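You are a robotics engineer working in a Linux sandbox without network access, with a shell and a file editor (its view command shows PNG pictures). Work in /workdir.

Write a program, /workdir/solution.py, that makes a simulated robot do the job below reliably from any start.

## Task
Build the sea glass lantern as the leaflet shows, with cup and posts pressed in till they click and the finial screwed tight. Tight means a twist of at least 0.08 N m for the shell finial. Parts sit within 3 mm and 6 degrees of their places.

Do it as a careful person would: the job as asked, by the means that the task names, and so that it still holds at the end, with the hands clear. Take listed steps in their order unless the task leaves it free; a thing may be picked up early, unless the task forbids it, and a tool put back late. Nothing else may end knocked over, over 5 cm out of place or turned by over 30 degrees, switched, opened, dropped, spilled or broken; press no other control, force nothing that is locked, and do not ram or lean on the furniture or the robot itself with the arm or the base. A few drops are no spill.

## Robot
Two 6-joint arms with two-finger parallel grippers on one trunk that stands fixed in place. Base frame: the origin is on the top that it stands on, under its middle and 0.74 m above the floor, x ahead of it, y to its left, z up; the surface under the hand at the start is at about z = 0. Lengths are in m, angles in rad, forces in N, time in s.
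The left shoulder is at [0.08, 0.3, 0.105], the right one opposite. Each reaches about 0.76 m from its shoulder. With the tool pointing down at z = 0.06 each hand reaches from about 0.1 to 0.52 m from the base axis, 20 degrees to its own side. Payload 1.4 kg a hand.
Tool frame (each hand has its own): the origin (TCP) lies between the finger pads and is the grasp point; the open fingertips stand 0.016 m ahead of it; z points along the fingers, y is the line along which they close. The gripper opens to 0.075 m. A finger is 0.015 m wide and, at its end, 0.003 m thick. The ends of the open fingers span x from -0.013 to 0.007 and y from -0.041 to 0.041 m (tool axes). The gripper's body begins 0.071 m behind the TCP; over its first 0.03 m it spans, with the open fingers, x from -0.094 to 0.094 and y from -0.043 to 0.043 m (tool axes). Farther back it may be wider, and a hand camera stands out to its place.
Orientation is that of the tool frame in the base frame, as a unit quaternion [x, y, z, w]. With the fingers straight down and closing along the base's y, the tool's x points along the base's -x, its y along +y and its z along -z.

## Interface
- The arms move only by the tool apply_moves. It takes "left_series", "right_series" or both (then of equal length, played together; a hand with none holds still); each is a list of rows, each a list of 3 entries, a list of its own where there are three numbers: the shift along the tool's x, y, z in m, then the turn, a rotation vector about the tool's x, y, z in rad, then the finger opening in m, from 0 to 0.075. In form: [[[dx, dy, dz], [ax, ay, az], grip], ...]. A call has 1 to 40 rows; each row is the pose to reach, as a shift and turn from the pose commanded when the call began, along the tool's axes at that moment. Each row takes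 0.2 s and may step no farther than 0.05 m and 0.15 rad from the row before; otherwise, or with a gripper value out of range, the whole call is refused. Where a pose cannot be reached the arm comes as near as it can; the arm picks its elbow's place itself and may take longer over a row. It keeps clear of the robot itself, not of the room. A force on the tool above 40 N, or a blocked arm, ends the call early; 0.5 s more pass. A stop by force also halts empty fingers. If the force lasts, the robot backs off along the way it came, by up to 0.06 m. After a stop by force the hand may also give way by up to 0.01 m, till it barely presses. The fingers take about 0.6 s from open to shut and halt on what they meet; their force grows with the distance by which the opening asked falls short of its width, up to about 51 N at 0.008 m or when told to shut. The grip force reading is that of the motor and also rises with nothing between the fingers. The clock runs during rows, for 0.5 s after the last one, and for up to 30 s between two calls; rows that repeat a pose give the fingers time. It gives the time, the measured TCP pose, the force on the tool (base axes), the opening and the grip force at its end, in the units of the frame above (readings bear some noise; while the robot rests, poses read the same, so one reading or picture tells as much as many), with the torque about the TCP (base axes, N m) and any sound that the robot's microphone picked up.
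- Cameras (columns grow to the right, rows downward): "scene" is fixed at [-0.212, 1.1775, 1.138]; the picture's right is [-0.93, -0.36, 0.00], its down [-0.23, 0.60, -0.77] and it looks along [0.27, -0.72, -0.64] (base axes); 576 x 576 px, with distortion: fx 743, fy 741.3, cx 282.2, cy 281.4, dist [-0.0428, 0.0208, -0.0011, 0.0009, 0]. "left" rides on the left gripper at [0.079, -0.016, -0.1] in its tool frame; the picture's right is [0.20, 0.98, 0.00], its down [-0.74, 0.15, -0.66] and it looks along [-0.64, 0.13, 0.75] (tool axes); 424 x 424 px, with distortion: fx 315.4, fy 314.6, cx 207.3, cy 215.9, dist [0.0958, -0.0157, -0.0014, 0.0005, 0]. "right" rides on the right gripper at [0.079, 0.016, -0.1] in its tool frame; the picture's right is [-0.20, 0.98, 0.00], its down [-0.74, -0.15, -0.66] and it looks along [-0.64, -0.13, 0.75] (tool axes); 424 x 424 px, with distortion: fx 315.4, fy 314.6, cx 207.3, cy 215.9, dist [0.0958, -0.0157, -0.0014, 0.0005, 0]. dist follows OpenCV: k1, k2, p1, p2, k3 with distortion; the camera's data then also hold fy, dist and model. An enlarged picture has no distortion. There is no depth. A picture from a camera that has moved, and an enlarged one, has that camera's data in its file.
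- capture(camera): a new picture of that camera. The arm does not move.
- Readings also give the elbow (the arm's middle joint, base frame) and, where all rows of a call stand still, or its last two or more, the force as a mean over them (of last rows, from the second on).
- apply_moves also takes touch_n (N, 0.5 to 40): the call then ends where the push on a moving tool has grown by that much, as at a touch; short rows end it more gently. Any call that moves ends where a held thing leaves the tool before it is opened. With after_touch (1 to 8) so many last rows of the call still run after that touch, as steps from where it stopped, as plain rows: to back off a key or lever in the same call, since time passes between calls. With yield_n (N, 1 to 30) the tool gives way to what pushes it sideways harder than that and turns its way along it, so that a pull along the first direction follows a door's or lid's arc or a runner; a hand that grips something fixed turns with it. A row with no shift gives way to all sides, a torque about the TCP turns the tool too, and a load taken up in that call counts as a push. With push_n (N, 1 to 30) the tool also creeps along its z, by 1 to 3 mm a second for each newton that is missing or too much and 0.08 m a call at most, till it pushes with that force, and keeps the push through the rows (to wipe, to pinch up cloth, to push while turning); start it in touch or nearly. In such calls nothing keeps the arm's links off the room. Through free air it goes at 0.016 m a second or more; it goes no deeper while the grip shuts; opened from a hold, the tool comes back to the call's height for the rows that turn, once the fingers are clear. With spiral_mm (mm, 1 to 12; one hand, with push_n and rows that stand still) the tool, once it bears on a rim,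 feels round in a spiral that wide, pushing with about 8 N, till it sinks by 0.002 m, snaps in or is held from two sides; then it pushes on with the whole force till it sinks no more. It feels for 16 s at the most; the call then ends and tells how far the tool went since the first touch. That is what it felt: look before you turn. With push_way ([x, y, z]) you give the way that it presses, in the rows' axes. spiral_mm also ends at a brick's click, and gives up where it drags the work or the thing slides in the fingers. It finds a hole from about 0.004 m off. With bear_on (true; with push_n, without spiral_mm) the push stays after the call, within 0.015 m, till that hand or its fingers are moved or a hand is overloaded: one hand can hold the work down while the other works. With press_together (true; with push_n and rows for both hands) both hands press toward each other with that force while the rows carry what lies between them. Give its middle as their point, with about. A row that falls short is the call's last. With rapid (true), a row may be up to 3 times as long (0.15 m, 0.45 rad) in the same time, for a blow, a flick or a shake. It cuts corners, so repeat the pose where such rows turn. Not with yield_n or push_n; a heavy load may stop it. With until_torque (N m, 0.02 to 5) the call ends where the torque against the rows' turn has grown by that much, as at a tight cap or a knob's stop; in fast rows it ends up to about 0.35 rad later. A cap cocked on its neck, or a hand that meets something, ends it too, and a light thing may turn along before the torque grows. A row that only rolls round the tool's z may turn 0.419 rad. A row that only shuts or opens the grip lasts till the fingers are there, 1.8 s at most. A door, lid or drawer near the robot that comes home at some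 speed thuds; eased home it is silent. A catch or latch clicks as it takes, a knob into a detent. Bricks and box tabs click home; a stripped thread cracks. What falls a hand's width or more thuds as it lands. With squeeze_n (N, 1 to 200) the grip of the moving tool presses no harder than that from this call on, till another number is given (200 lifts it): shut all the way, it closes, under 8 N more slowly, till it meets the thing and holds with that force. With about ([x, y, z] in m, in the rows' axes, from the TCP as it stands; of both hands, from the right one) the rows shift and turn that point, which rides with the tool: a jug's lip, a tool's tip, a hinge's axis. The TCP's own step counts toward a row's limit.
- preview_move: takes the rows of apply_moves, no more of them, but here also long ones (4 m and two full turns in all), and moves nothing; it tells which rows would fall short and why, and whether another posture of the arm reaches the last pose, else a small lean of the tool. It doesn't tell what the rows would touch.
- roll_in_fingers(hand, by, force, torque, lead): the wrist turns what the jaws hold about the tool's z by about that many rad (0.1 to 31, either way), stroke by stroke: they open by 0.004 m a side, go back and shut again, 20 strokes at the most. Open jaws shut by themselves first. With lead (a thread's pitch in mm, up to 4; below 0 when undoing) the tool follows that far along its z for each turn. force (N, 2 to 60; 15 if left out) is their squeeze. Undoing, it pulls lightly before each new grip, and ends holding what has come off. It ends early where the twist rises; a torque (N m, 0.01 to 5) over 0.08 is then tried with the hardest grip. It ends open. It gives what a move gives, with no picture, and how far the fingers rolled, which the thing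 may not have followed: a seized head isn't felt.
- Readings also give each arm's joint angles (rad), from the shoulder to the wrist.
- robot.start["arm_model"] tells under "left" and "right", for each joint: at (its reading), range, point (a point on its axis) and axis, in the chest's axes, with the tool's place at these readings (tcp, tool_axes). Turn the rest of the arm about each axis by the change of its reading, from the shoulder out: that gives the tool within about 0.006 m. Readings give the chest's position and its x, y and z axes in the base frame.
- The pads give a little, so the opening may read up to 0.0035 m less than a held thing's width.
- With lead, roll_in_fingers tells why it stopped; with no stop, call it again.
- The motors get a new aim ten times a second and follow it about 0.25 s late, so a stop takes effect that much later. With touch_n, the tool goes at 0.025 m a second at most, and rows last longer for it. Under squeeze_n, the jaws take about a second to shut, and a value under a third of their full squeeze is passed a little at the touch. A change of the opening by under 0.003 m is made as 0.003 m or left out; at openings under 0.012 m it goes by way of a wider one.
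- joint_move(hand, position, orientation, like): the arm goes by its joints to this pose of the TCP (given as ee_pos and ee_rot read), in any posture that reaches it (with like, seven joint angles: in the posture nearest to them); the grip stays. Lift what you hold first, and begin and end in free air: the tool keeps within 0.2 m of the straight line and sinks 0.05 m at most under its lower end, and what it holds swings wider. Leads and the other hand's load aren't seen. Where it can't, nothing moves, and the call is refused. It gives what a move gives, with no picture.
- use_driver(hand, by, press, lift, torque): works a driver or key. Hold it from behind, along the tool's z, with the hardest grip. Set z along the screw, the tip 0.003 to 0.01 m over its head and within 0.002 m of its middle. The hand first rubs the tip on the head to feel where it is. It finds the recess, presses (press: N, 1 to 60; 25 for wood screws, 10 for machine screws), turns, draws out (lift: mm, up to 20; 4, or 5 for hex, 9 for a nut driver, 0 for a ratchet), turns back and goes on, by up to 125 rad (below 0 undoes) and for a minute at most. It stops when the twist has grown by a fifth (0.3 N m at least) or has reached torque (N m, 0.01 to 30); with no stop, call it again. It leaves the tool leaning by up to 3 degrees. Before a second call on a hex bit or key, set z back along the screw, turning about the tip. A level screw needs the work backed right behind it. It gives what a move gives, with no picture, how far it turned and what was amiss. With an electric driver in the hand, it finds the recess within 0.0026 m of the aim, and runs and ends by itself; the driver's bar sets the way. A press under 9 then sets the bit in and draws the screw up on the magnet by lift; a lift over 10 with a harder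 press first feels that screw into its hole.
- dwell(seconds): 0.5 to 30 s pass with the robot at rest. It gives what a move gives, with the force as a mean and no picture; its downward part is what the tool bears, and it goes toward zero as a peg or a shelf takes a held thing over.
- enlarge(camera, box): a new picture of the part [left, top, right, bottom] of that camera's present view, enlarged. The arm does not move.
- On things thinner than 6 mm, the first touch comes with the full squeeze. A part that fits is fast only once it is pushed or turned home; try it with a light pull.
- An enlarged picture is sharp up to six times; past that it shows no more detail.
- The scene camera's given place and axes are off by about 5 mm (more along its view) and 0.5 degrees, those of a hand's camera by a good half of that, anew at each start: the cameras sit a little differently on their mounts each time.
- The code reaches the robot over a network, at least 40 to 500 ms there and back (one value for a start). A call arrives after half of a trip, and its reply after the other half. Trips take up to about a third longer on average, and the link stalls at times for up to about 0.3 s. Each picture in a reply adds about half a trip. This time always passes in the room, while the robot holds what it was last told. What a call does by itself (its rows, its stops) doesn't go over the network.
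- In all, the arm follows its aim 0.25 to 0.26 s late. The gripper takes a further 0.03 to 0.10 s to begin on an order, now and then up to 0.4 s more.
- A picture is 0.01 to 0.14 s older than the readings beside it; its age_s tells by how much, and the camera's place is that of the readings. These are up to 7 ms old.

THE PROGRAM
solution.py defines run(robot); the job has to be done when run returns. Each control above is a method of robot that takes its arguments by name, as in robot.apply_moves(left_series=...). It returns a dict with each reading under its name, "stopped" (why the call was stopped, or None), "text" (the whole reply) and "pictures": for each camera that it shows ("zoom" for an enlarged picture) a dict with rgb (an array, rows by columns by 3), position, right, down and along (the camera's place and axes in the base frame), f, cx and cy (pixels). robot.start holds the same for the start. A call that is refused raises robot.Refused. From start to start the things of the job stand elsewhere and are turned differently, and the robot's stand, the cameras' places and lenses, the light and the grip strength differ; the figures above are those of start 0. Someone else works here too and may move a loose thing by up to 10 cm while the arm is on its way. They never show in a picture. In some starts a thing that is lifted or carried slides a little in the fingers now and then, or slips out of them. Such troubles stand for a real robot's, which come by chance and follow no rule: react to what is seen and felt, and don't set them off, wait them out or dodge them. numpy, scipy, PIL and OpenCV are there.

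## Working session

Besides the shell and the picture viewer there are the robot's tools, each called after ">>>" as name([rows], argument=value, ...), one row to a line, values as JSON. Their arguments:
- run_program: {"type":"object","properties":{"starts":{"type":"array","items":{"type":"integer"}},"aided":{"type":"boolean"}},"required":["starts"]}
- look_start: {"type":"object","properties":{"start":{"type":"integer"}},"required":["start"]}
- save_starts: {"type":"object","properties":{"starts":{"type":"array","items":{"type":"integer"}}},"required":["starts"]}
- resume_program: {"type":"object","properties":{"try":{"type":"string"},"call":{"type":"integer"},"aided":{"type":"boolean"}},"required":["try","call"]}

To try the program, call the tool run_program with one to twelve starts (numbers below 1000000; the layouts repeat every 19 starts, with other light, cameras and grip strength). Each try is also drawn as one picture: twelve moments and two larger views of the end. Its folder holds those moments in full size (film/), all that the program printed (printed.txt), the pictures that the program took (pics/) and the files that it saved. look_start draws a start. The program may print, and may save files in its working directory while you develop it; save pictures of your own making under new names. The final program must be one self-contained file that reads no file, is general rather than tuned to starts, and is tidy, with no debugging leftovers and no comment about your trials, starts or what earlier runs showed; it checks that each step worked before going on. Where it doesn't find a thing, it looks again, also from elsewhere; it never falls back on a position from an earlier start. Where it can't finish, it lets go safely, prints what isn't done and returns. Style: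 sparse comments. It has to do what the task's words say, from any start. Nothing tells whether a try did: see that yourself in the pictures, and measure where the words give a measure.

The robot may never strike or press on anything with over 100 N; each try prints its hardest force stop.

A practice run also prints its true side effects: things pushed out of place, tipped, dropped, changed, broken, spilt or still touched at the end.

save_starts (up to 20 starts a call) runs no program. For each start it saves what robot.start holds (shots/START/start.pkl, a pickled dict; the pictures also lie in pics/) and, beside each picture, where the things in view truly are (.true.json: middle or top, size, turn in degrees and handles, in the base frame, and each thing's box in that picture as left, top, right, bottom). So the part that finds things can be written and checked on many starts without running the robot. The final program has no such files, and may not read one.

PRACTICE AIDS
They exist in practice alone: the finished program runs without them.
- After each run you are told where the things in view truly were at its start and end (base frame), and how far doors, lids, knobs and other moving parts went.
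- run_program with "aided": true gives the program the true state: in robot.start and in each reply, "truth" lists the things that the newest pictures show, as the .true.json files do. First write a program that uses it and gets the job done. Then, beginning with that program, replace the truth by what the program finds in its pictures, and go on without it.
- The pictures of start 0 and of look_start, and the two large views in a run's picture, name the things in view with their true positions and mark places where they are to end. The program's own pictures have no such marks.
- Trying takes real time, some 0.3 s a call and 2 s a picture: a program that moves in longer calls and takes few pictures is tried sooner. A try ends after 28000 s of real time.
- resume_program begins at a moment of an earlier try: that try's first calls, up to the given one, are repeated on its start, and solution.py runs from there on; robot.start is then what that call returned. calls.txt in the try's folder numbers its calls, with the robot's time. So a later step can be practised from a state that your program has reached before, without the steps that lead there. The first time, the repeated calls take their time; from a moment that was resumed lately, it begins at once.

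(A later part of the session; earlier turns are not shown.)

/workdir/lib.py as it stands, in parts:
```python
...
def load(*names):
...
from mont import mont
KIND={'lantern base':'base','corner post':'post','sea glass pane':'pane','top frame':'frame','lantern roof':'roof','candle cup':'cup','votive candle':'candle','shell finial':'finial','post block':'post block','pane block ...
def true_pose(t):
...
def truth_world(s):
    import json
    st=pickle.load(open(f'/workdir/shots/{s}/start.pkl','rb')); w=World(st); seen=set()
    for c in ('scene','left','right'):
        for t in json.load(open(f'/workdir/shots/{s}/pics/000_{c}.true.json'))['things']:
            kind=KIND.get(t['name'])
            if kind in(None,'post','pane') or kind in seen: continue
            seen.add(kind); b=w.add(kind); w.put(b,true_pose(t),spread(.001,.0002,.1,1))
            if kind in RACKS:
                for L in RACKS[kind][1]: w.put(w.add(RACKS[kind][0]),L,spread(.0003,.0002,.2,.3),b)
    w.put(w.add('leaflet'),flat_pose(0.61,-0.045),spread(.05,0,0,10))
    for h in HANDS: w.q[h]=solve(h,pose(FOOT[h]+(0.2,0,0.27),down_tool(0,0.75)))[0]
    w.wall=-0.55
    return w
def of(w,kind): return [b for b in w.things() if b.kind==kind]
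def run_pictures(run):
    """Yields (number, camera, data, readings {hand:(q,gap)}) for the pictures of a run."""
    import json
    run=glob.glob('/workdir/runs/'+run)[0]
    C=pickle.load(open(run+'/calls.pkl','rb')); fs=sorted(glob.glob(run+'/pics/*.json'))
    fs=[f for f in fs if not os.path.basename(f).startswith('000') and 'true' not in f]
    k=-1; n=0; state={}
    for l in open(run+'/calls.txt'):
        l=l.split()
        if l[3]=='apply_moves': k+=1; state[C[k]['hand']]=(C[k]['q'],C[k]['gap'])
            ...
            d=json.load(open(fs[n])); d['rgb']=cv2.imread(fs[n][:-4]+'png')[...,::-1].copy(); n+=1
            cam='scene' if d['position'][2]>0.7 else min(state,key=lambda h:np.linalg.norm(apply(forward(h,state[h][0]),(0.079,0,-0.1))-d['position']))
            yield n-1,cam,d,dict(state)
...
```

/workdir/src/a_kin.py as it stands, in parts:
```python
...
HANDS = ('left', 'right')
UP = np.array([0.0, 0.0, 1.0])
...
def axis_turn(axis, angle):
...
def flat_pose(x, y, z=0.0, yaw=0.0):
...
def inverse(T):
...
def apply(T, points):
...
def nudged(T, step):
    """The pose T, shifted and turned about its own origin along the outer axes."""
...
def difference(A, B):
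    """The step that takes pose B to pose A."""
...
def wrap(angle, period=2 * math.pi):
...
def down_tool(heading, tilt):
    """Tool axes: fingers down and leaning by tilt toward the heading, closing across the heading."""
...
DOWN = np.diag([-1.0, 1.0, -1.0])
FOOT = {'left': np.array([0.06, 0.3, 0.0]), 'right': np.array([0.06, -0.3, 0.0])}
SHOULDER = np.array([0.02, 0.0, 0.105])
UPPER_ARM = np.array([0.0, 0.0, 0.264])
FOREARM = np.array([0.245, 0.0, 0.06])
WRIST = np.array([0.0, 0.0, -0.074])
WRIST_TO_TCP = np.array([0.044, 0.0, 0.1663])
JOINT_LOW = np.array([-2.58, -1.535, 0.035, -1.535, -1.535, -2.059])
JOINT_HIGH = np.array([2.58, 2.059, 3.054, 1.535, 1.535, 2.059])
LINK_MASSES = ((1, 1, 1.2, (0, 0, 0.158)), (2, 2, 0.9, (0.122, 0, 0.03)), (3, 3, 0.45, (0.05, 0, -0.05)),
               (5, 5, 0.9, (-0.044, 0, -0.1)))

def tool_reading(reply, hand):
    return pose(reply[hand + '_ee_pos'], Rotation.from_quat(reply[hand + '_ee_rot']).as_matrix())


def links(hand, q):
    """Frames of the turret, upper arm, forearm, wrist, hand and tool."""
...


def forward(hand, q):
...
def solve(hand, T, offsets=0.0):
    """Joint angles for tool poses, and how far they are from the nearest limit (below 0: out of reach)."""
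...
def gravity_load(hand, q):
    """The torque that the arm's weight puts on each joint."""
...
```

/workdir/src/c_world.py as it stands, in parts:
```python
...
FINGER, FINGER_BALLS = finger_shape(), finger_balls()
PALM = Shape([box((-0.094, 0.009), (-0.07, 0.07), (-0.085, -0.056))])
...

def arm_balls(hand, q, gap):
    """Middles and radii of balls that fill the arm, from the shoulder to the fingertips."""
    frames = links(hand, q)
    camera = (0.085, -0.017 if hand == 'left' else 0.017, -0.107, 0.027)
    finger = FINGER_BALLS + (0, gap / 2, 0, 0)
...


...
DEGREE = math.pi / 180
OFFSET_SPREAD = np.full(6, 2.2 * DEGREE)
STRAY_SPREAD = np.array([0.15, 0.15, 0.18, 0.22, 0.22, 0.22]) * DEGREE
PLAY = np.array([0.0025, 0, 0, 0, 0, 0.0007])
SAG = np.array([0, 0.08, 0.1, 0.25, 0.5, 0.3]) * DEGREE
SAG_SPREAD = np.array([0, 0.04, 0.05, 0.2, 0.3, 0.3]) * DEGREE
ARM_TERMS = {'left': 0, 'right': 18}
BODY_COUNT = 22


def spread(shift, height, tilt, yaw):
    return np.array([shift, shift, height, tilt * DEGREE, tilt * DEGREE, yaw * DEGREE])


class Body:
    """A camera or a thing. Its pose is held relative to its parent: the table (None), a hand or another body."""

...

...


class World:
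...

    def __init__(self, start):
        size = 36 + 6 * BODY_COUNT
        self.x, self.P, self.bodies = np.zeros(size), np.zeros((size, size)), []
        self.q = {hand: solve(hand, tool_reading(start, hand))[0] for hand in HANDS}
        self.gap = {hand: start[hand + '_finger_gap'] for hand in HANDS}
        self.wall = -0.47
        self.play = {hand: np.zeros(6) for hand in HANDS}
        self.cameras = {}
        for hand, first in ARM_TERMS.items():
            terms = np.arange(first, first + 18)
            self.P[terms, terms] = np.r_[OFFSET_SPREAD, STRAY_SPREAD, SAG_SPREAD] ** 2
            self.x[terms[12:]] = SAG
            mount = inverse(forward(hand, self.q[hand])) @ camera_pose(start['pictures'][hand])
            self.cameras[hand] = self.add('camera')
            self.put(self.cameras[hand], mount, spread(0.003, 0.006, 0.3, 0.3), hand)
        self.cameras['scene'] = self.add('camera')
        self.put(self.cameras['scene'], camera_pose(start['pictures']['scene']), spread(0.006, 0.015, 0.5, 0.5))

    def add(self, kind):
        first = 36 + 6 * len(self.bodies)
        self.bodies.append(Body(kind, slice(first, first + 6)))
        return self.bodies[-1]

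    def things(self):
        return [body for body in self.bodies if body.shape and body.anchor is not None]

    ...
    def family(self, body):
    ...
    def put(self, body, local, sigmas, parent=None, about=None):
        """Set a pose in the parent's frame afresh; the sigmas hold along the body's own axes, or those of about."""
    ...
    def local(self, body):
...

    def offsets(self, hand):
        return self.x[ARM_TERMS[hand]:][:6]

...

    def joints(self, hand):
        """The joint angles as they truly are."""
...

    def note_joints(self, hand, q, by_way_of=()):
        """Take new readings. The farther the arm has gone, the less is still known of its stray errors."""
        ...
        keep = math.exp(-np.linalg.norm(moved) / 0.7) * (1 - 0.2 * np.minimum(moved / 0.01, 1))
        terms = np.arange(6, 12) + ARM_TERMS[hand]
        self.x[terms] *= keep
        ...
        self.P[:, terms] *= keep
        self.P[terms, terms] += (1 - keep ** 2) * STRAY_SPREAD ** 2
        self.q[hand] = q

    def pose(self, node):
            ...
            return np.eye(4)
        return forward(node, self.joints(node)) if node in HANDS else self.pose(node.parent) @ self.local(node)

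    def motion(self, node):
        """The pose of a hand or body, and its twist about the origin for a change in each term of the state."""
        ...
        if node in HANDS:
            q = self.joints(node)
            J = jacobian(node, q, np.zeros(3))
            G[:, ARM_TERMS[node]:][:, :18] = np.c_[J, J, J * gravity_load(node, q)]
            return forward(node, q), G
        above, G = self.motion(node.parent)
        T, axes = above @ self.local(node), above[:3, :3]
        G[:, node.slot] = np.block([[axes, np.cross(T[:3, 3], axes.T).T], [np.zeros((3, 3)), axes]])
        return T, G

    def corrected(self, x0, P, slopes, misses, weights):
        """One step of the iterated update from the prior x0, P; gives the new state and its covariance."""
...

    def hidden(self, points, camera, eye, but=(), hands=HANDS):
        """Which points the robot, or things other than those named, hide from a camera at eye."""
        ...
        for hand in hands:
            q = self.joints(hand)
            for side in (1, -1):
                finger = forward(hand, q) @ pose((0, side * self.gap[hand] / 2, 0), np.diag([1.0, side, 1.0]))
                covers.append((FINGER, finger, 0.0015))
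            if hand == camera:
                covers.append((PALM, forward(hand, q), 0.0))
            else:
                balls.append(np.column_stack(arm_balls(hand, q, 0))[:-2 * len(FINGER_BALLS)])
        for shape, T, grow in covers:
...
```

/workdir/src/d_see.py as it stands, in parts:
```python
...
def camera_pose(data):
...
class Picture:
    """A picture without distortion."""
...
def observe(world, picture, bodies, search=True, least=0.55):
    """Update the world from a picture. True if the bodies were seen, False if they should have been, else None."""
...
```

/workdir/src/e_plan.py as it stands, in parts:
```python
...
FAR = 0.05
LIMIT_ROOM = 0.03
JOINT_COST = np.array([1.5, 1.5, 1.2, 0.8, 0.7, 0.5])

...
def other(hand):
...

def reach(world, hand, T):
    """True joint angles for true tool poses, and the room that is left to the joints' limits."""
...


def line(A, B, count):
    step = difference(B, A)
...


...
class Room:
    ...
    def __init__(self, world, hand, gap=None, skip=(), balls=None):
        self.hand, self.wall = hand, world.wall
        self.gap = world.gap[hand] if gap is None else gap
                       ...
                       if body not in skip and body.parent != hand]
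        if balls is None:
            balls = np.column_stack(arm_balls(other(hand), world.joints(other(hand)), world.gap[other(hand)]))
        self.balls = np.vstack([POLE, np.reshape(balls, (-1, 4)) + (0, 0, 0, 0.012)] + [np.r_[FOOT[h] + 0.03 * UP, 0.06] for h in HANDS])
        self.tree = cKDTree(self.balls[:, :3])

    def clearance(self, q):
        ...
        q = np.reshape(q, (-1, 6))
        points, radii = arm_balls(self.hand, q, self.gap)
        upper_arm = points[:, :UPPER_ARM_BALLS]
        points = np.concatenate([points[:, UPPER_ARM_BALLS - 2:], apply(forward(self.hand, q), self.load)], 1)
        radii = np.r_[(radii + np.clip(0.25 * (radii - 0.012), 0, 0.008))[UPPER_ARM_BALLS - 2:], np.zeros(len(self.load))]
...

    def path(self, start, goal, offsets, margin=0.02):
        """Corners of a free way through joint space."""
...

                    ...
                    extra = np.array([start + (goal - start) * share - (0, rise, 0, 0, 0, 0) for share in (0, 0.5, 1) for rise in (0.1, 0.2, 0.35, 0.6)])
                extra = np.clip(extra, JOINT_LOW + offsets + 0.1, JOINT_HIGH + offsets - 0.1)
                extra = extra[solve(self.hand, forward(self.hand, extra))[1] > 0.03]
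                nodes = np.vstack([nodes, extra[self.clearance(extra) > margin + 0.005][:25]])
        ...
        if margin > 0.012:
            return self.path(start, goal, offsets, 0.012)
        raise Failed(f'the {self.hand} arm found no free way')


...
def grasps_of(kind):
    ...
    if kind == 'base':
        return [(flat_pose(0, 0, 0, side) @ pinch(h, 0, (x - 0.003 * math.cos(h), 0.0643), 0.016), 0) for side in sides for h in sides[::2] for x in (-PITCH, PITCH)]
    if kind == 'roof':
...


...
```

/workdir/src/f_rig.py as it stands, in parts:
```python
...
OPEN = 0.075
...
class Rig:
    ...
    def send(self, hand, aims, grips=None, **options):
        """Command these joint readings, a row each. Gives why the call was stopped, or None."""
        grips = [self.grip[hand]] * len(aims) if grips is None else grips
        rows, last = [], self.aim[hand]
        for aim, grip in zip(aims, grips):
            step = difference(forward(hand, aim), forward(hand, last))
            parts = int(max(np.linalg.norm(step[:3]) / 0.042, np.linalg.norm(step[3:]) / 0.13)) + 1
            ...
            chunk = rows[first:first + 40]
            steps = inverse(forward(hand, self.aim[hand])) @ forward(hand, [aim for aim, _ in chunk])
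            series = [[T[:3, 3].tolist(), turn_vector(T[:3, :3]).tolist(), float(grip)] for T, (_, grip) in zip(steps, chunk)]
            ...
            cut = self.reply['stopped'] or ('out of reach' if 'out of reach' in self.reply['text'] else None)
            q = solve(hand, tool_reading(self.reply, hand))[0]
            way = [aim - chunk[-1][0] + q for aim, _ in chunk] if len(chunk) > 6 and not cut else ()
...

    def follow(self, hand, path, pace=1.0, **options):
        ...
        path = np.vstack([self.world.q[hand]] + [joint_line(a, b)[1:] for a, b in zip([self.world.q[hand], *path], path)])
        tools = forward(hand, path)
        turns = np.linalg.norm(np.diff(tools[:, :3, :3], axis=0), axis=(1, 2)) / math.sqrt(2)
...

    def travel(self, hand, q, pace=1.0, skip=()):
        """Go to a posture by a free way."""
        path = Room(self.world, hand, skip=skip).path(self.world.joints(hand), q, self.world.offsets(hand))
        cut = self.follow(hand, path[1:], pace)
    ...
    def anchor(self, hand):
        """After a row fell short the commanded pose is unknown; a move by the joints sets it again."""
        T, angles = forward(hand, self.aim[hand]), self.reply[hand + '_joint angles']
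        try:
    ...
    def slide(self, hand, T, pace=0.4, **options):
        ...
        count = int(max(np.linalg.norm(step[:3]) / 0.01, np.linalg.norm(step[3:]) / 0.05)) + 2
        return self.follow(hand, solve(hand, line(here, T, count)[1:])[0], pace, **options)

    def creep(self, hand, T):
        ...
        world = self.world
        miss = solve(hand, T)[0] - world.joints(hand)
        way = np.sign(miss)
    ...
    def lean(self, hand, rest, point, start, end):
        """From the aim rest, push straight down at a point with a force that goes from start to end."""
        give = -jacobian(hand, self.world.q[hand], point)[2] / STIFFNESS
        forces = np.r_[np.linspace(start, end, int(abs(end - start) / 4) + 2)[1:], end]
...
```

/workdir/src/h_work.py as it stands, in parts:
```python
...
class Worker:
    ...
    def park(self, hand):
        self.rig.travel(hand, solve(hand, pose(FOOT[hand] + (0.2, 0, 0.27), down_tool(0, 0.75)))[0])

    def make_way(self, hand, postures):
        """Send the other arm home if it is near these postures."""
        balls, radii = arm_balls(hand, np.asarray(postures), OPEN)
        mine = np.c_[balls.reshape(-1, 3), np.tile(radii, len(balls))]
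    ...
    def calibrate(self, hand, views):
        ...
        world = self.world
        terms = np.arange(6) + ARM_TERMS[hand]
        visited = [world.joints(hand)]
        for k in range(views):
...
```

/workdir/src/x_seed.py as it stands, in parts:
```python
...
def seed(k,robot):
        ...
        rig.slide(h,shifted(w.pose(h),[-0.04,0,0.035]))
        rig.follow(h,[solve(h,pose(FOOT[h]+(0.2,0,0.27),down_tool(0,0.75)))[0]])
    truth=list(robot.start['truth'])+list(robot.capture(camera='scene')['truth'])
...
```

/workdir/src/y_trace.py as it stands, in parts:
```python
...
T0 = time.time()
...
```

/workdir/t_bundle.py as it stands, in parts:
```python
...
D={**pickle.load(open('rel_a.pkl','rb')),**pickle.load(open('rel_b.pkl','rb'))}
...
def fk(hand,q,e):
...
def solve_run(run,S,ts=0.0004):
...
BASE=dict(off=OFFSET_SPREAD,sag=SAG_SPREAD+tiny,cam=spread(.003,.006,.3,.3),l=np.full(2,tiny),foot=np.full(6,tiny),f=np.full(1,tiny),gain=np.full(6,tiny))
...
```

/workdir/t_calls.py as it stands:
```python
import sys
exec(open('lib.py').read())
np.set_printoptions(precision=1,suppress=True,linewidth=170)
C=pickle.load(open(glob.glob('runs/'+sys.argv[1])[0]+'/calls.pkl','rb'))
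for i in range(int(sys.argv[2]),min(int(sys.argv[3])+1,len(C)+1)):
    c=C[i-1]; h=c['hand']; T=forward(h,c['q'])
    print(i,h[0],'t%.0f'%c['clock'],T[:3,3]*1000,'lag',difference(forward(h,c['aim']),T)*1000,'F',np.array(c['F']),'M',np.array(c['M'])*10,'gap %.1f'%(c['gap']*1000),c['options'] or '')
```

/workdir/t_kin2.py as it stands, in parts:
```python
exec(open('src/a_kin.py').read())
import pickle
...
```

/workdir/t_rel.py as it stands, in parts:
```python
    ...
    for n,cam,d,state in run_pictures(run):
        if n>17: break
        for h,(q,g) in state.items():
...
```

```bash
cd /workdir && sed -i "s/        if n>17: break/        if n>18: break\n        if cam=='scene': continue/" t_rel.py && export OMP_NUM_THREADS=1 OPENBLAS_NUM_THREADS=1 && (python3 t_rel.py rel_a.pkl 012_start0 012_start2 012_start6 011_start4 & python3 t_rel.py rel_b.pkl 012_start7 012_start9 012_start16; wait)
timeout 500 python3 t_bundle.py 6 0 > b1.txt & timeout 500 python3 t_bundle.py 2 7 > b2.txt; wait; cat b1.txt b2.txt
```

```text
012_start7 22
012_start9 29
012_start16 23
012_start0 36
012_start2 22
012_start6 26
011_start4 33
012_start6 base cost 1237 n 26 [ -23.1  -25.7   42.5 -110.9   22.    51.8] [  2.1  -1.4 -17.4   0.1 -10.1  -0.5] [-10.9  19.8 -32.9  46.5 -33.7   3.1] [-2.3  1.8  2.5  8.2  2.8 -0.8]
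012_start6 len cost 998 n 26 [-15.6 -10.6] [3.1 6.2]
012_start6 foot cost 121 n 26 [-17.7  -1.7   0.7   1.9 -16.8  -0. ] [ 12.3   0.8  -1.3  -3.8 -12.4   0. ]
012_start6 f cost 1167 n 26 [43.2] [-9.2]
012_start6 gain cost 899 n 26 [ 20.6   8.8 -24.   -3.8   9.4  -0.2] [ 3.  -4.9  9.  -5.5  4.   0.3]
012_start6 sag cost 1202 n 26 [ -0.    3.1   2.8 -10.8  -2.3   0. ] [  0.   -1.9  -2.1  17.1 -11.8  -0. ]
012_start0 base cost 307 n 36 [-25.  -19.1   5.6 -36.7  13.6   0.9] [ 0.9  0.7 -5.9 -1.7 -7.5 -0.3] [ -8.    7.7 -19.2  13.3  -4.1  44.5] [ 0.4  0.1  2.1 -2.6 -2.3 -0.9]
012_start0 len cost 282 n 36 [-2.7 -4.5] [1.2 3.2]
012_start0 foot cost 121 n 36 [ -7.1  -1.    0.   -0.7 -13.4  -0. ] [  5.9   2.   -1.4  -1.5 -10.9   0. ]
012_start0 f cost 306 n 36 [3.7] [2.8]
012_start0 gain cost 296 n 36 [ 2.3  7.7 -4.5 -3.9  1.2 -0.2] [-0.1 -6.3  3.7  1.7  3.9 -0.1]
012_start0 sag cost 296 n 36 [ 0.   1.8 -0.9  5.2  1.1 -0. ] [ 0.  -0.8  4.3 -0.1 -9.8 -0. ]
012_start2 base cost 146 n 22 [ 16.7  -0.3  -8.   14.8 -14.7  39.8] [-0.4 -1.1 -4.6  1.   1.3 -0.3] [  3.1 -24.6  33.7 -52.1  17.4 -31.9] [ -2.5   2.1 -13.6   1.2  -3.7  -0.3]
012_start2 len cost 123 n 22 [-2.3  1.6] [-2.4 -5.6]
012_start2 foot cost 48 n 22 [ 5.   3.3 -2.3  4.3 -9.5  0. ] [ -4.7  -3.4  -1.7  -2.6 -10.4   0. ]
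012_start2 f cost 137 n 22 [5.2] [13.8]
012_start2 gain cost 123 n 22 [ 3.3 -6.1 -3.5 -5.7 -6.7  0.1] [ 4.1 19.2 -1.   0.   5.5 -2. ]
012_start2 sag cost 125 n 22 [ 0.  -0.8  3.   6.5 17.4  0. ] [ 0.   3.   2.1 12.6 -8.1 -0. ]
012_start7 base cost 785 n 22 [-40.6 -18.8  17.1 -70.9  29.8  31.4] [-2.7 -2.6 -3.6 -0.3 -9.3  0.5] [ 18.5 -31.3  24.3 -71.6  30.3 -13.4] [-1.2  1.5 -7.7 -0.8  1.3 -0.4]
012_start7 len cost 767 n 22 [ 0.4 -3. ] [5.5 0.8]
012_start7 foot cost 81 n 22 [-13.2  -0.6  -1.8  -0.5 -14.6  -0. ] [-13.7   0.3  -1.7  -4.3  -8.1  -0. ]
012_start7 f cost 771 n 22 [15.9] [0.5]
012_start7 gain cost 662 n 22 [-0.5  7.2 10.2 25.7 -3.9  1.4] [  3.7  79.6  15.9  41.5 -13.4  -0.6]
012_start7 sag cost 709 n 22 [-0.   0.6 -3.3 -4.   8.6  0. ] [-0.  11.2  0.7 -8.2 30.4 -0. ]
```

```bash
cd /workdir && cat > t_bundle2.py <<'EOF'
exec(open('t_bundle.py').read().split("if __name__")[0])
for run in sys.argv[1:]:
    run=[k for k in D if k.endswith('start'+run)][0]
    s,E,th=solve_run(run,{**BASE,'foot':np.array([.02,.02,.01,.02,.02,tiny])})
    print(run,'cost %.0f'%(2*s.cost),'n',len(D[run]['obs']))
    for e in E: print('   foot',e['foot']*1000,'off',e['off']*1000,'sag',(e['sag']+SAG)/DEGREE*100,'cam',e['cam']*1000,flush=True)
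EOF
export OMP_NUM_THREADS=1 OPENBLAS_NUM_THREADS=1; timeout 500 python3 t_bundle2.py 6 0 4 16 > b1.txt & timeout 500 python3 t_bundle2.py 2 7 9 > b2.txt; wait; cat b1.txt b2.txt
```

```text
012_start6 cost 103 n 26
   foot [-18.1  -1.8   1.1   1.9 -16.5  -0. ] off [ -0.1  -0.2   2.3 -87.9  15.5  46.6] sag [-0.   8.2  7.9 -3.3 70.4 30. ] cam [ 2.1 -1.  -2.   1.2 -7.  -0.6]
   foot [ 13.    0.9  -1.6  -3.5 -13.6  -0. ] off [  8.6  -2.5   0.1  42.7 -26.3  -6.7] sag [-0.   4.9  9.9 38.7 47.9 30. ] cam [-1.9  0.4 -3.2  3.9 -0.9 -0.1]
012_start0 cost 118 n 36
   foot [ -7.3  -1.1   0.1  -0.7 -13.2   0. ] off [ -1.7  -1.7  -8.6 -35.5   7.1 -11.2] sag [ 0.   7.6  9.8 26.2 79.5 30. ] cam [ 0.5  1.1 -2.2 -0.6 -5.1 -0.2]
   foot [  6.3   2.   -1.6  -1.3 -11.5  -0. ] off [ 0.5 -3.2 -0.1 10.9  0.8 39.9] sag [ 0.   5.  10.9 31.  52.4 30. ] cam [ 0.6 -0.1 -1.1 -4.3 -3.7 -0.7]
011_start4 cost 72 n 33
   foot [-7.2 -2.8 -2.8 -1.2  7.4 -0. ] off [ -4.2 -16.5 -17.5 -17.4  23.3 -26. ] sag [-0.   5.7 10.4 31.3 59.6 30. ] cam [ 1.2  0.7 -3.4 -2.5 -2.4  0.2]
   foot [  0.5  -1.9  -0.8  -0.  -13.9  -0. ] off [ -4.7  -1.5   1.9 -12.5  16.7 -19.3] sag [-0.   6.5 10.1 31.2 51.6 30. ] cam [ 1.1  2.  -4.9  5.  -0.6 -0.3]
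012_start16 cost 49 n 23
   foot [ -8.4  -1.7  -0.1  -2.  -13.2  -0. ] off [ -5.1   0.1  -6.4 -42.   21.6  -4.7] sag [ 0.   7.6  9.4 35.9 57.1 30. ] cam [-2.2 -1.5  2.  -8.7 -1.1  0.8]
   foot [-1.9 -1.4  0.3 -0.7 -8.4 -0. ] off [  1.6 -10.3   6.6 -28.2  -1.3 -50.7] sag [ 0.   6.6 10.9 30.6 51.8 30. ] cam [-0.7  1.3 -2.2  0.7  4.7  0.4]
012_start2 cost 44 n 22
   foot [ 5.2  3.4 -2.3  4.3 -9.9  0. ] off [  4.3  -2.7 -12.8  25.8 -18.4  51.2] sag [-0.   4.8  9.4 38.2 72.3 30. ] cam [-0.7  0.  -3.7  2.1 -1.4 -0.9]
   foot [ -4.9  -3.6  -2.   -2.8 -10.4  -0. ] off [ -1.8  -4.7 -12.1 -23.   20.4 -30.3] sag [-0.   6.  10.3 30.6 53.9 30. ] cam [-3.7  1.3 -5.1 -0.6 -0.9 -0.1]
012_start7 cost 67 n 22
   foot [-13.8  -0.7  -1.9  -0.3 -13.7  -0. ] off [ -7.5  -2.7  -9.1 -58.6  24.6   7.8] sag [ 0.   7.9  8.1 19.9 65.  30. ] cam [-4.2 -2.6 -0.9 -0.1 -2.2  1. ]
   foot [-14.2   0.3  -1.8  -4.2  -7.5  -0. ] off [-15.9  -8.7 -14.3 -54.4  37.   20.1] sag [ 0.   8.1  9.6 20.1 62.2 30. ] cam [-3.8 -0.4 -0.8 -0.2  3.5 -0.4]
012_start9 cost 99 n 29
   foot [ -8.1   1.4  -4.4   2.7 -21.6   0. ] off [  8.9   5.7 -20.  -33.  -21.   44.1] sag [ 0.   8.1  8.7 22.5 35.3 30. ] cam [ 0.7 -1.1 -2.1  0.4  4.7 -0.5]
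   foot [-1.4 -1.2  0.2 -0.9 -8.1  0. ] off [  1.2  -4.4  -4.7 -12.1  -1.6 -34.2] sag [ 0.   7.2  9.9 33.8 54.3 30. ] cam [-0.9  3.9 -3.4 -4.3 -4.2 -0.9]
```

```bash
cd /workdir && cat > t_bundle3.py <<'EOF'
exec(open('t_bundle.py').read().split("if __name__")[0])
out={}
for run in sys.argv[2:]:
    run=[k for k in D if k.endswith('start'+run)][0]
    s,E,th=solve_run(run,{**BASE,'off':np.array([.012,.012,.012,.06,.04,.05]),'foot':np.array([.02,.02,.01,.01,.02,tiny])})
    st=pickle.load(open('shots/%s/start.pkl'%run.split('start')[1],'rb'))
    for h,e in zip(HANDS,E):
        q=solve(h,tool_reading(st,h))[0]
        T=fk(h,q+e['off']+(SAG+e['sag'])*gravity_load(h,q),e); T1=fk(h,q+e['off'],e)
        print(run[-7:],h[0],'%.0f'%(2*s.cost),'start err',difference(T,forward(h,q))*1000,'no sag',difference(T1,forward(h,q))[:3]*1000,'foot',e['foot'][:5]*1000,'off',e['off']*1000)
        out[run,h]=e
pickle.dump(out,open(sys.argv[1],'wb'))
EOF
export OMP_NUM_THREADS=1 OPENBLAS_NUM_THREADS=1; timeout 500 python3 t_bundle3.py e1.pkl 6 0 4 16 > b1.txt & timeout 500 python3 t_bundle3.py e2.pkl 2 7 9 > b2.txt; wait; cat b1.txt b2.txt | sed 's/  */ /g'
```

```text
_start6 l 99 start err [ -0.2 -1.7 -1.5 14.6 -85.1 47.5] no sag [ 0.5 -1.8 3.8] foot [-18.1 -1.8 1.4 1.9 -16.5] off [ -0.1 -0. 3. -89.2 15.5 47. ]
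_start6 r 99 start err [ -1.1 -0.1 1.9 -30.4 43. 2.2] no sag [ 0.8 -0.1 5.5] foot [ 12.9 0.9 -1.7 -3.1 -13.7] off [ 8.4 -2.1 -0.2 43. -26.4 -6.5]
_start0 l 117 start err [ -0.3 0.1 0.4 6.3 -39.7 -12.8] no sag [1.5 0.1 5.4] foot [ -7.3 -1.1 0.6 -0.7 -13.2] off [ -1.4 -1.8 -5.8 -37.9 7.1 -11.5]
_start0 r 117 start err [ 0.2 0.6 -0.2 0.4 12.7 40.7] no sag [2.2 0.6 3.7] foot [ 6.2 2. -1.6 -1.1 -11.5] off [ 0.4 -2.7 -0.4 11. 0.8 40.4]
_start4 l 75 start err [ -0.4 0.9 -1.1 21.6 -27.2 -29.8] no sag [1.4 0.9 2.6] foot [-7.2 -2.7 -1.7 -1.3 6.9] off [ -4.1 -14.8 -12.9 -21.2 23. -25.9]
_start4 r 75 start err [ -0.5 0.2 -0.9 16.4 -7.5 -24.3] no sag [1.3 0.2 3.6] foot [ 0.5 -2. -0.8 -0. -14.1] off [ -4.4 -1.3 1.5 -12.2 16.7 -19.7]
start16 l 49 start err [ -0.3 0.5 -1. 19.4 -42.5 -9.5] no sag [1.5 0.5 3.9] foot [ -8.5 -1.8 0.4 -1.9 -13.1] off [ -4.9 0.3 -4.3 -44.1 21.5 -4.9]
start16 r 49 start err [ 0.3 1.1 -0.8 -1.6 -21.2 -49.5] no sag [2.4 1.1 3.8] foot [-2. -1.7 0.4 -0.4 -9. ] off [ 1.7 -8.3 5. -28. -1. -51.2]
_start2 l 44 start err [ -1.1 -1.2 2.2 -13.5 17.2 56.1] no sag [ 0.5 -1.2 5.5] foot [ 5.5 3.4 -1.9 3.9 -10.3] off [ 3.6 -2.2 -10.3 24.4 -18.4 52.2]
_start2 r 44 start err [ -0.1 0.8 -0.1 18.1 -31.7 -32.4] no sag [1.7 0.8 4.3] foot [ -5. -3.3 -0.7 -2.4 -10.4] off [ -2.7 -5. -4.7 -29.6 20.3 -29.7]
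_start7 l 67 start err [ -0.6 0.4 -1.7 23.4 -66.6 0.9] no sag [0.6 0.4 3.1] foot [-13.8 -0.7 -1.3 -0.4 -13.8] off [ -7.3 -2. -6.2 -61.6 24.5 7.9]
_start7 r 67 start err [ -0.6 0.8 -0.8 32.7 -65.4 5.1] no sag [0.9 0.8 4.5] foot [-14.2 0.3 0.6 -3.8 -7.9] off [-15.5 -8.6 -4. -63.9 36.7 20. ]
_start9 l 101 start err [ 0.1 -1.6 -1. -18.5 -49.1 53.2] no sag [ 1.3 -1.7 4. ] foot [ -8. 1.2 -4.1 2.7 -21.6] off [ 8.8 4.5 -16.6 -34. -20.9 44.5]
_start9 r 101 start err [ -1.1 -0.8 0. -5.3 -10.8 -33.2] no sag [ 0.4 -2.3 3.4] foot [-1.4 -1.1 0.5 -0.7 -8.2] off [ 0.9 -4.3 -3.1 -13.5 -1.7 -34.2]
```

```bash
cd /workdir && cp -r src old/src_012 && python3 - <<'EOF'
s=open('src/a_kin.py').read()
i=s.index('def links(hand, q):')
s=s[:i]+'''def links(q):
    """Frames of the turret, upper arm, forearm, wrist, hand and tool, from the arm's foot."""
    q = np.asarray(q, float)
    R0 = axis_turn(2, q[..., 0])
    R1 = R0 @ axis_turn(1, q[..., 1])
    R2 = R1 @ axis_turn(1, q[..., 2] - math.pi / 2)
    R3 = R2 @ axis_turn(1, q[..., 3] - math.pi / 2)
    R4 = R3 @ axis_turn(0, q[..., 4])
    R5 = R4 @ axis_turn(2, q[..., 5]) @ DOWN
    shoulder = R0 @ SHOULDER
    elbow = shoulder + R1 @ UPPER_ARM
    wrist = elbow + R2 @ FOREARM
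    centre = wrist + R3 @ WRIST
    return [pose(R=R0), pose(shoulder, R1), pose(elbow, R2), pose(wrist, R3), pose(centre, R4), pose(centre + R5 @ WRIST_TO_TCP, R5)]


def joint_lines(frames):
    """A point on each joint's axis, and the axis."""
    which = ((0, 2), (1, 1), (2, 1), (3, 1), (4, 0), (4, 2))
    return (np.stack([frames[k][..., :3, 3] for k, _ in which], -2),
            np.stack([frames[k][..., :3, axis] for k, axis in which], -2))


def gravity_load(q):
    """The torque that the arm's weight puts on each joint."""
    frames = links(q)
    points, axes = joint_lines(frames)
    load = np.zeros(np.shape(q))
    for link, last_joint, mass, middle in LINK_MASSES:
        lever = apply(frames[link], [middle]) - points
        load[..., :last_joint + 1] += (np.cross(lever, -9.81 * mass * UP) * axes).sum(-1)[..., :last_joint + 1]
    return load


class Arm:
    """An arm whose foot and joint angles differ from its readings by the given errors."""

    def __init__(self, hand, foot_error=(0,) * 6, offsets=0.0):
        self.hand, self.foot = hand, nudged(pose(FOOT[hand]), np.asarray(foot_error, float))
        self.low, self.high = JOINT_LOW + offsets, JOINT_HIGH + offsets

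    def links(self, q):
        return [self.foot @ frame for frame in links(q)]

    def forward(self, q):
        return self.foot @ links(q)[-1]

    def reach(self, T):
        """Joint angles for tool poses, and the room that is left to the nearest limit (below 0: out of reach)."""
        T = inverse(self.foot) @ T
        R = T[..., :3, :3]
        centre = T[..., :3, 3] - R @ WRIST_TO_TCP
        q0 = np.arctan2(centre[..., 1], centre[..., 0])
        M = axis_turn(2, -q0) @ R @ DOWN
        pitch = np.arctan2(M[..., 0, 2], M[..., 2, 2])
        q4 = np.arcsin(np.clip(-M[..., 1, 2], -1, 1))
        q5 = np.arctan2(M[..., 1, 0], M[..., 1, 1])
        radius = np.hypot(centre[..., 0], centre[..., 1])
        x = radius - SHOULDER[0] - WRIST[2] * np.sin(pitch)
        z = centre[..., 2] - SHOULDER[2] - WRIST[2] * np.cos(pitch)
        a, b = UPPER_ARM[2], np.linalg.norm(FOREARM)
        bend = np.arccos(np.clip((x * x + z * z - a * a - b * b) / (2 * a * b), -1, 1))
        q1 = np.arctan2(x, z) - np.arctan2(b * np.sin(bend), a + b * np.cos(bend))
        q2 = bend + math.atan2(FOREARM[2], FOREARM[0])
        q = np.stack([q0, q1, q2, wrap(pitch + math.pi - q1 - q2), q4, q5], -1)
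        room = np.minimum(q - self.low, self.high - q).min(-1)
        return q, np.minimum(room, np.minimum(bend - 0.3, (radius - 0.07) * 10)) - LIMIT_ROOM

    def solve(self, T):
        return self.reach(T)[0]

    def jacobian(self, q, point):
        points, axes = joint_lines(self.links(q))
        return np.c_[np.cross(axes, point - points), axes].T


AS_READ = {hand: Arm(hand) for hand in HANDS}


def joint_reading(reply, hand):
    return AS_READ[hand].solve(pose(reply[hand + '_ee_pos'], Rotation.from_quat(reply[hand + '_ee_rot']).as_matrix()))
'''
i=s.index('def tool_reading'); j=s.index('def links(q)')
s=s[:i]+s[j:]
s=s.replace("LINK_MASSES =","LIMIT_ROOM = 0.03\nLINK_MASSES =",1)
open('src/a_kin.py','w').write(s)

def sub(f,a,b,n=1):
    s=open(f).read(); assert s.count(a)>=1,(f,a); s=s.replace(a,b) if n==0 else s.replace(a,b,n); open(f,'w').write(s)
f='src/c_world.py'
sub(f,'def arm_balls(hand, q, gap):','def arm_balls(arm, q, gap):')
sub(f,"frames = links(hand, q)\n    camera = (0.085, -0.017 if hand == 'left'","frames = arm.links(q)\n    camera = (0.085, -0.017 if arm.hand == 'left'")
s=open(f).read()
i=s.index('OFFSET_SPREAD ='); j=s.index('def spread')
s=s[:i]+'''PLAY = np.array([0.0025, 0, 0, 0, 0, 0.0007])
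# The errors of an arm: joint offsets, stray errors that change with posture, sag for each N m, and the place of its foot.
ARM_ERRORS = np.array([np.zeros(6), np.zeros(6), [0, 0.0012, 0.0017, 0.0052, 0.01, 0.005], [0, 0, 0, 0, -0.012, 0]])
ARM_SPREAD = np.array([[0.008, 0.008, 0.009, 0.048, 0.028, 0.04], [0.0022, 0.0022, 0.0026, 0.0034, 0.0034, 0.0034],
                       [0, 0.0003, 0.0003, 0.002, 0.003, 0.003], [0.025, 0.015, 0.01, 0.004, 0.006, 0]])
ARM_TERMS = {'left': np.arange(24).reshape(4, 6), 'right': np.arange(24, 48).reshape(4, 6)}
BODY_COUNT = 24


'''+s[j:]
i=s.index('    def __init__(self, start):'); j=s.index('    def things(self)')
s=s[:i]+'''    def __init__(self, start):
        size = 48 + 6 * BODY_COUNT
        self.x, self.P, self.bodies = np.zeros(size), np.zeros((size, size)), []
        self.q = {hand: joint_reading(start, hand) for hand in HANDS}
        self.gap = {hand: start[hand + '_finger_gap'] for hand in HANDS}
        self.wall = -0.47
        self.play = {hand: np.zeros(6) for hand in HANDS}
        self.cameras = {camera: self.add('camera') for camera in HANDS + ('scene',)}
        self.put(self.cameras['scene'], camera_pose(start['pictures']['scene']), spread(0.006, 0.015, 0.5, 0.5))
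        for hand, terms in ARM_TERMS.items():
            self.x[terms], self.P[terms, terms] = ARM_ERRORS, ARM_SPREAD ** 2
            tool = AS_READ[hand].forward(self.q[hand])
            self.put(self.cameras[hand], inverse(tool) @ camera_pose(start['pictures'][hand]), spread(0.002, 0.004, 0.3, 0.3), hand)
            # The readings are truest in the resting posture.
            self.x, self.P = self.corrected(self.x, self.P, self.slopes(hand, tool[:3, 3]), tool[:3, 3] - self.pose(hand)[:3, 3],
                                            np.full(3, 0.002 ** -2))

    def add(self, kind):
        first = 48 + 6 * len(self.bodies)
        self.bodies.append(Body(kind, slice(first, first + 6)))
        return self.bodies[-1]

'''+s[j:]
i=s.index('    def offsets(self, hand)'); j=s.index('    def joints(self, hand)')
s=s[:i]+'''    def arm(self, hand):
        return Arm(hand, self.x[ARM_TERMS[hand][3]], self.x[ARM_TERMS[hand][0]])

    def joint_errors(self, hand, q):
        offsets, stray, sag, _ = self.x[ARM_TERMS[hand]]
        return offsets + stray + sag * gravity_load(q)

'''+s[j:]
open(f,'w').write(s)
sub(f,"terms = np.arange(6, 12) + ARM_TERMS[hand]","terms = ARM_TERMS[hand][1]")
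sub(f,"STRAY_SPREAD ** 2\n        self.q","ARM_SPREAD[1] ** 2\n        self.q")
sub(f,"return forward(node, self.joints(node)) if","return self.arm(node).forward(self.joints(node)) if")
sub(f,"""            q = self.joints(node)
            J = jacobian(node, q, np.zeros(3))
            G[:, ARM_TERMS[node]:][:, :18] = np.c_[J, J, J * gravity_load(node, q)]
            return forward(node, q), G
        above, G = self.motion(node.parent)
        T, axes = above @ self.local(node), above[:3, :3]
        G[:, node.slot] = np.block([[axes, np.cross(T[:3, 3], axes.T).T], [np.zeros((3, 3)), axes]])
        return T, G
""","""            arm, q = self.arm(node), self.joints(node)
            J = arm.jacobian(q, np.zeros(3))
            G[:, ARM_TERMS[node].ravel()] = np.c_[J, J, J * gravity_load(q), twists(arm.foot[:3, 3], np.eye(3))]
            return arm.forward(q), G
        above, G = self.motion(node.parent)
        T = above @ self.local(node)
        G[:, node.slot] = twists(T[:3, 3], above[:3, :3])
        return T, G

    def slopes(self, node, point):
        \"\"\"How a point that rides on a hand or body moves with each term of the state.\"\"\"
        G = self.motion(node)[1]
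        return G[:3] + np.cross(G[3:].T, point).T

    def doubt_between(self, a, b, point):
        \"\"\"The largest level doubt of where a point of a lies on b, and its direction.\"\"\"
        J = (self.slopes(a, point) - self.slopes(b, point))[:2]
        values, vectors = np.linalg.eigh(J @ self.P @ J.T)
        return math.sqrt(values[1]), np.r_[vectors[:, 1], 0]
""")
sub(f,"class Body:","""def twists(point, axes):
    return np.block([[axes, np.cross(point, axes.T).T], [np.zeros((3, 3)), axes]])


class Body:""")
sub(f,"""            q = self.joints(hand)
            for side in (1, -1):
                finger = forward(hand, q) @""","""            tool = self.pose(hand)
            for side in (1, -1):
                finger = tool @""")
sub(f,"covers.append((PALM, forward(hand, q), 0.0))","covers.append((PALM, tool, 0.0))")
sub(f,"balls.append(np.column_stack(arm_balls(hand, q, 0))[:-2 * len(FINGER_BALLS)])","balls.append(self.balls(hand)[:-2 * len(FINGER_BALLS)])")
sub(f,"    def hidden(self, points","""    def balls(self, hand):
        return np.column_stack(arm_balls(self.arm(hand), self.joints(hand), self.gap[hand]))

    def hidden(self, points""")

f='src/e_plan.py'
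sub(f,"LIMIT_ROOM = 0.03\n","")
s=open(f).read(); i=s.index('def reach(world'); j=s.index('def line(A'); s=s[:i]+s[j:]; open(f,'w').write(s)
sub(f,"self.hand, self.wall = hand, world.wall","self.arm, self.wall = world.arm(hand), world.wall")
sub(f,"""        if balls is None:
            balls = np.column_stack(arm_balls(other(hand), world.joints(other(hand)), world.gap[other(hand)]))
""","""        balls = world.balls(other(hand)) if balls is None else balls
""")
sub(f,"arm_balls(self.hand, q, self.gap)","arm_balls(self.arm, q, self.gap)")
sub(f,"apply(forward(self.hand, q), self.load)","apply(self.arm.forward(q), self.load)")
sub(f,"def path(self, start, goal, offsets, margin=0.02)","def path(self, start, goal, margin=0.02)")
sub(f,"np.clip(extra, JOINT_LOW + offsets + 0.1, JOINT_HIGH + offsets - 0.1)","np.clip(extra, self.arm.low + 0.1, self.arm.high - 0.1)")
sub(f,"extra[solve(self.hand, forward(self.hand, extra))[1] > 0.03]","extra[self.arm.reach(self.arm.forward(extra))[1] > 0]")
sub(f,"self.path(start, goal, offsets, 0.012)","self.path(start, goal, 0.012)")
sub(f,"{self.hand} arm found","{self.arm.hand} arm found")
sub(f,"reach(world, hand, ","world.arm(hand).reach(",0)
sub(f,"0.0643), 0.016), 0)","0.0643), 0.019), 0)")

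f='src/f_rig.py'
sub(f,"""        grips = [self.grip[hand]] * len(aims) if grips is None else grips
""","""        arm, grips = AS_READ[hand], [self.grip[hand]] * len(aims) if grips is None else grips
""")
sub(f,"difference(forward(hand, aim), forward(hand, last))","difference(arm.forward(aim), arm.forward(last))")
sub(f,"inverse(forward(hand, self.aim[hand])) @ forward(hand, [aim for aim, _ in chunk])","inverse(arm.forward(self.aim[hand])) @ arm.forward([aim for aim, _ in chunk])")
sub(f,"solve(hand, tool_reading(self.reply, hand))[0]","joint_reading(self.reply, hand)",0)
sub(f,"tools = forward(hand, path)","tools = AS_READ[hand].forward(path)")
sub(f,", q, self.world.offsets(hand))",", q)")
sub(f,"T, angles = forward(hand, self.aim[hand])","T, angles = AS_READ[hand].forward(self.aim[hand])")
sub(f,"solve(hand, line(here, T, count)[1:])[0]","self.world.arm(hand).solve(line(here, T, count)[1:])")
sub(f,"miss = solve(hand, T)[0] -","miss = world.arm(hand).solve(T) -")
sub(f,"-jacobian(hand, self.world.q[hand], point)[2]","-self.world.arm(hand).jacobian(self.world.joints(hand), point)[2]")

f='src/h_work.py'
sub(f,"solve(hand, pose(FOOT[hand] + (0.2, 0, 0.27), down_tool(0, 0.75)))[0]","home(hand)")
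sub(f,"arm_balls(hand, np.asarray(postures), OPEN)","arm_balls(self.world.arm(hand), np.asarray(postures), OPEN)")
sub(f,"        terms = np.arange(6) + ARM_TERMS[hand]\n","")
sub('src/e_plan.py',"def line(A, B","""def home(hand):
    return AS_READ[hand].solve(pose(FOOT[hand] + (0.2, 0, 0.27), down_tool(0, 0.75)))


def line(A, B""")
sub('src/x_seed.py',"[solve(h,pose(FOOT[h]+(0.2,0,0.27),down_tool(0,0.75)))[0]]","[home(h)]")
sub('lib.py',"solve(h,pose(FOOT[h]+(0.2,0,0.27),down_tool(0,0.75)))[0]","home(h)")
sub('lib.py',"apply(forward(h,state[h][0])","apply(AS_READ[h].forward(state[h][0])")
sub('t_calls.py',"T=forward(h,","T=AS_READ[h].forward(")
sub('t_calls.py',"difference(forward(h,","difference(AS_READ[h].forward(")
EOF
cat > t_rep.py <<'EOF'
exec(open('lib.py').read())
np.set_printoptions(precision=1,suppress=True,linewidth=170)
for run in sys.argv[1:]:
    w=truth_world(int(run.split('start')[1])); T0={b:w.pose(b) for b in w.things()}; R=[]; rng=np.random.default_rng(0)
    for b in w.things():
        if b.parent is None and b.kind!='leaflet': w.put(b,nudged(w.pose(b),rng.normal(0,1,6)*spread(.008,0,0,3)),spread(.012,.0002,.1,4),about=flat_pose(*w.pose(b)[:3,3]))
    for n,cam,d,state in run_pictures(run):
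        if n>18: break
        if cam=='scene': continue
        for h,(q,g) in state.items():
            if not np.allclose(q,w.q[h]): w.note_joints(h,q)
            w.gap[h]=g
        p=Picture(cam,d)
        for k in ('base','roof','frame','pane block','post block'):
            for b in of(w,k):
                r=observe(w,p,w.family(b),least=0.78)
                if r is not None: R.append('%s%s%.2f/%d/%.0f'%('' if r else '!!',k[:2] if k[0]!='p' else k[:2].upper(),*w.last[1:]))
        if n in(2,4,9,12,18): print(run,n,*[difference(w.pose(b),T0[b])[[0,1,5]]*1000 for b in w.things() if b.kind in('base','roof','frame','pane block','post block')])
    print(' '.join(R))
EOF
export OMP_NUM_THREADS=1 OPENBLAS_NUM_THREADS=1; python3 t_rep.py 012_start6 012_start0 > b1.txt & python3 t_rep.py 012_start2 012_start7 > b2.txt; wait; cat b1.txt b2.txt | sed 's/  */ /g'
```

```text
012_start6 2 [ 2.9 2.1 -1.7] [-18.6 -1.8 -16.6] [2.7 1.9 6.3] [ 3.3 3. 15.2] [4.2 2.6 8.8]
012_start6 4 [2.2 3.3 1.9] [ 2.3 3.2 16.9] [ 2.9 2.7 11.3] [ 3.7 5.2 20.5] [ 1.5 3.8 12. ]
012_start6 9 [0.7 1.9 1.3] [ 0.4 1.7 10.1] [ 1. 1.1 10.3] [ 1.8 2.5 12.6] [ 0.3 2.8 11. ]
012_start6 12 [ 1.1 2.3 -0.5] [0.8 2.3 9.8] [ 1.4 1.8 11.4] [ 1.8 2.9 11.7] [ 0.7 3.4 13.8]
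012_start6 18 [ 0.8 1.4 -3.1] [1.2 1.4 7.4] [0.5 1.2 8.4] [ 0.9 1.4 10.9] [1.2 2. 7.9]
ba0.99/245/4 ro1.00/66/1 PA0.82/68/2 ba0.93/208/10 PO0.98/247/3 fr0.95/330/6 ba0.99/214/2 PO0.96/53/2 ba0.97/208/3 PA0.97/100/4 fr0.97/274/5 PO0.95/324/7 ba0.95/203/3 ro0.93/88/2 PA0.98/168/17 ba0.94/196/3 fr0.87/354/4 ba1.00/263/1 fr0.92/61/3 PO0.93/210/17 ba0.99/268/3 ba0.97/104/2 ro0.96/219/1 ba0.98/233/2 PO0.93/240/7 ba0.99/205/2 ro0.93/28/0 ro0.94/236/1 ba0.94/236/0 fr0.93/126/0 PO0.95/194/5 ba1.00/258/1 PO0.88/357/14 ro0.97/206/0 PA0.93/197/6
012_start0 2 [ 1.4 -0.2 -3.2] [1.3 0.3 1.6] [2.9 0.2 3.1] [-5.2 -1. 79.3] [1.4 0.8 8.5]
012_start0 4 [ 0.1 -1.4 -5.6] [ 0.5 -1.3 2.4] [ 1.4 -0.9 -2.4] [-5.2 -1. 79.3] [ 1.1 -1. 0.2]
012_start0 9 [ 0.2 -0.8 -4.6] [ 0. -0.6 4. ] [ 1.6 -0.4 -3.6] [-5.2 -1. 79.3] [1.1 0.1 3.1]
012_start0 12 [-0.6 -0.4 -6. ] [-0.3 -0.2 2. ] [ 0.6 -0.5 -3.6] [ 0.2 -1.8 -16.5] [0.5 0.1 1.4]
012_start0 18 [-0.9 -0.6 -6.3] [-0.5 -0.2 1.4] [ 0.2 -0.3 -2.8] [ -0.1 -1.2 -15.1] [-0. 0.2 1.6]
ba1.00/241/1 ro0.93/149/1 !!fr0.35/113/21 ba0.95/164/1 fr0.97/70/3 PO0.98/555/4 ba0.95/147/1 ro0.94/34/2 fr0.91/300/3 PO0.94/395/2 ba0.98/224/7 ro0.94/33/2 ba0.97/258/1 ro0.97/134/1 PO0.94/184/1 fr0.98/338/1 ba1.00/244/1 ro0.97/37/2 fr0.95/120/1 PO0.97/310/1 ba0.93/223/0 ro0.92/126/1 fr0.90/298/1 ba1.00/254/2 ro0.89/37/10 fr0.87/233/0 ba0.96/228/1 ro0.96/102/1 fr0.82/49/0 PA0.91/32/3 PO0.93/254/3 ro0.93/231/0 ba0.97/234/1 fr0.90/177/0 PO0.85/397/4 ba0.95/280/0 fr0.97/90/1 ba1.00/144/1 ro0.96/215/3 fr0.94/64/1 PO0.82/175/5 ba0.99/228/2 ro0.88/26/0 fr0.98/181/1 PO1.00/42/2 ba0.96/213/2 ro0.90/67/3 fr0.98/126/0 PO0.91/542/1 ba1.00/131/1 ro0.93/224/1 fr0.97/114/0 PO0.87/151/2
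012_start2 2 [ 1. -0.3 -12. ] [-18.6 -1.8 -16.6] [ 0.6 1.8 -6.1] [ 0.1 -3. 0.1] [ 2.9 -1.4 -0.1]
012_start2 4 [-0.1 0.8 -9.7] [ 0.1 0.1 -4.3] [-0.3 2.6 -4. ] [-0.1 -1.6 4. ] [1.3 0.1 1.7]
012_start2 9 [ 0.4 1.3 -7.5] [ 0.2 0.8 -3.9] [ 0.5 1.5 -8. ] [ 0.7 -0.9 7. ] [1.2 0.9 4. ]
012_start2 12 [ 0.9 0. -7. ] [ 0.5 -0.5 -3.7] [ 0.9 0.3 -5.7] [ 1.2 -2.1 7.9] [ 1.5 -0.4 4.3]
012_start2 18 [ 0.4 0.3 -5.8] [-0.5 -0.2 -2.2] [ 0.8 0.2 -5.1] [ 0.9 -1.1 8.5] [0.7 0.6 3.6]
ba0.92/227/2 PA0.92/213/9 PO1.00/84/4 ba0.97/185/2 ro0.94/90/1 !!PA0.76/29/1 PO0.90/103/6 fr0.93/294/3 ba0.97/182/2 fr0.90/31/1 PA0.92/221/5 !!PO0.76/106/5 ba0.99/241/1 ro1.00/67/4 PA0.84/31/1 fr0.93/308/1 ba0.99/227/1 ro0.92/139/1 PA0.88/81/2 ba0.95/233/1 ro1.00/80/1 PA0.93/30/0 fr0.98/364/1 ba0.99/203/3 ro0.95/99/1 ba0.98/173/5 ro1.00/72/1 PA0.96/134/2 ba0.90/135/2 ro0.93/228/3 ba0.97/214/1 fr0.99/69/0 PO0.94/425/4 ba1.00/211/3 ro0.94/32/1 ba0.96/198/1 ro0.94/36/4 PO0.95/56/2 ba0.98/196/0 PO0.92/106/2 !!ba0.67/90/2 ro0.91/209/2 PA0.97/179/9
012_start7 2 [ 0.5 -3.2 5.7] [-15.8 -15.5 40.9] [ 0.8 12. -66.3] [ 2.5 -1.9 -0.8] [ 10.8 6.3 102.6]
012_start7 4 [ 2.5 -2.7 5.2] [-13.8 -15. 40.9] [ 2.8 12.6 -66.7] [ 4.4 -1.2 -1.2] [ 3.4 4. 35.3]
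012_start7 9 [ 2.4 -1.7 2.5] [-13.8 -14. 40.8] [ 3. 12.9 -67.7] [ 5.7 -1.7 8.5] [ 3.8 2.5 32.7]
012_start7 12 [ 1.1 -2. 0.8] [-14.8 -14.3 39.2] [ 1.1 12.7 -69.1] [ 3.4 -1.6 7.6] [ 3. 1.8 31.3]
012_start7 18 [ 1.1 -1.6 3.1] [-15.2 -13.9 41.4] [ 1.9 13.2 -66. ] [ 4.1 -0.7 7.8] [ 0.7 2.1 17.4]
ba0.98/220/3 !!ro0.71/34/2 fr0.79/82/5 ba0.93/232/5 ro0.93/30/2 !!fr0.76/38/4 PA0.94/79/7 !!fr0.42/333/6 PO0.90/341/3 ba0.94/288/1 !!ro0.91/111/76 ba0.93/242/1 !!ro0.71/35/59 !!ba0.87/23/2 !!fr0.47/338/19 ba0.86/231/1 !!ro0.74/98/63 PA0.95/152/10 ba0.92/232/1 !!ro0.69/94/44 PA0.99/106/1 ba1.00/83/1 !!fr0.41/319/34 ba0.98/182/4 !!fr0.44/179/8 ba0.94/241/3 !!ro0.59/49/12 PA1.00/25/1 ba0.99/146/3 !!ro0.47/239/19 PA0.91/91/3 ba1.00/204/3 ba0.90/230/2 !!fr0.48/157/14 ba1.00/45/1 !!ro0.38/234/21 PA0.99/178/2 ba1.00/181/0 !!ro0.87/38/133 !!fr0.38/79/6 PO0.93/73/7 ba0.97/271/3 !!fr0.55/97/8 PO0.93/411/5 !!ro0.46/217/32 PA0.93/297/7
```

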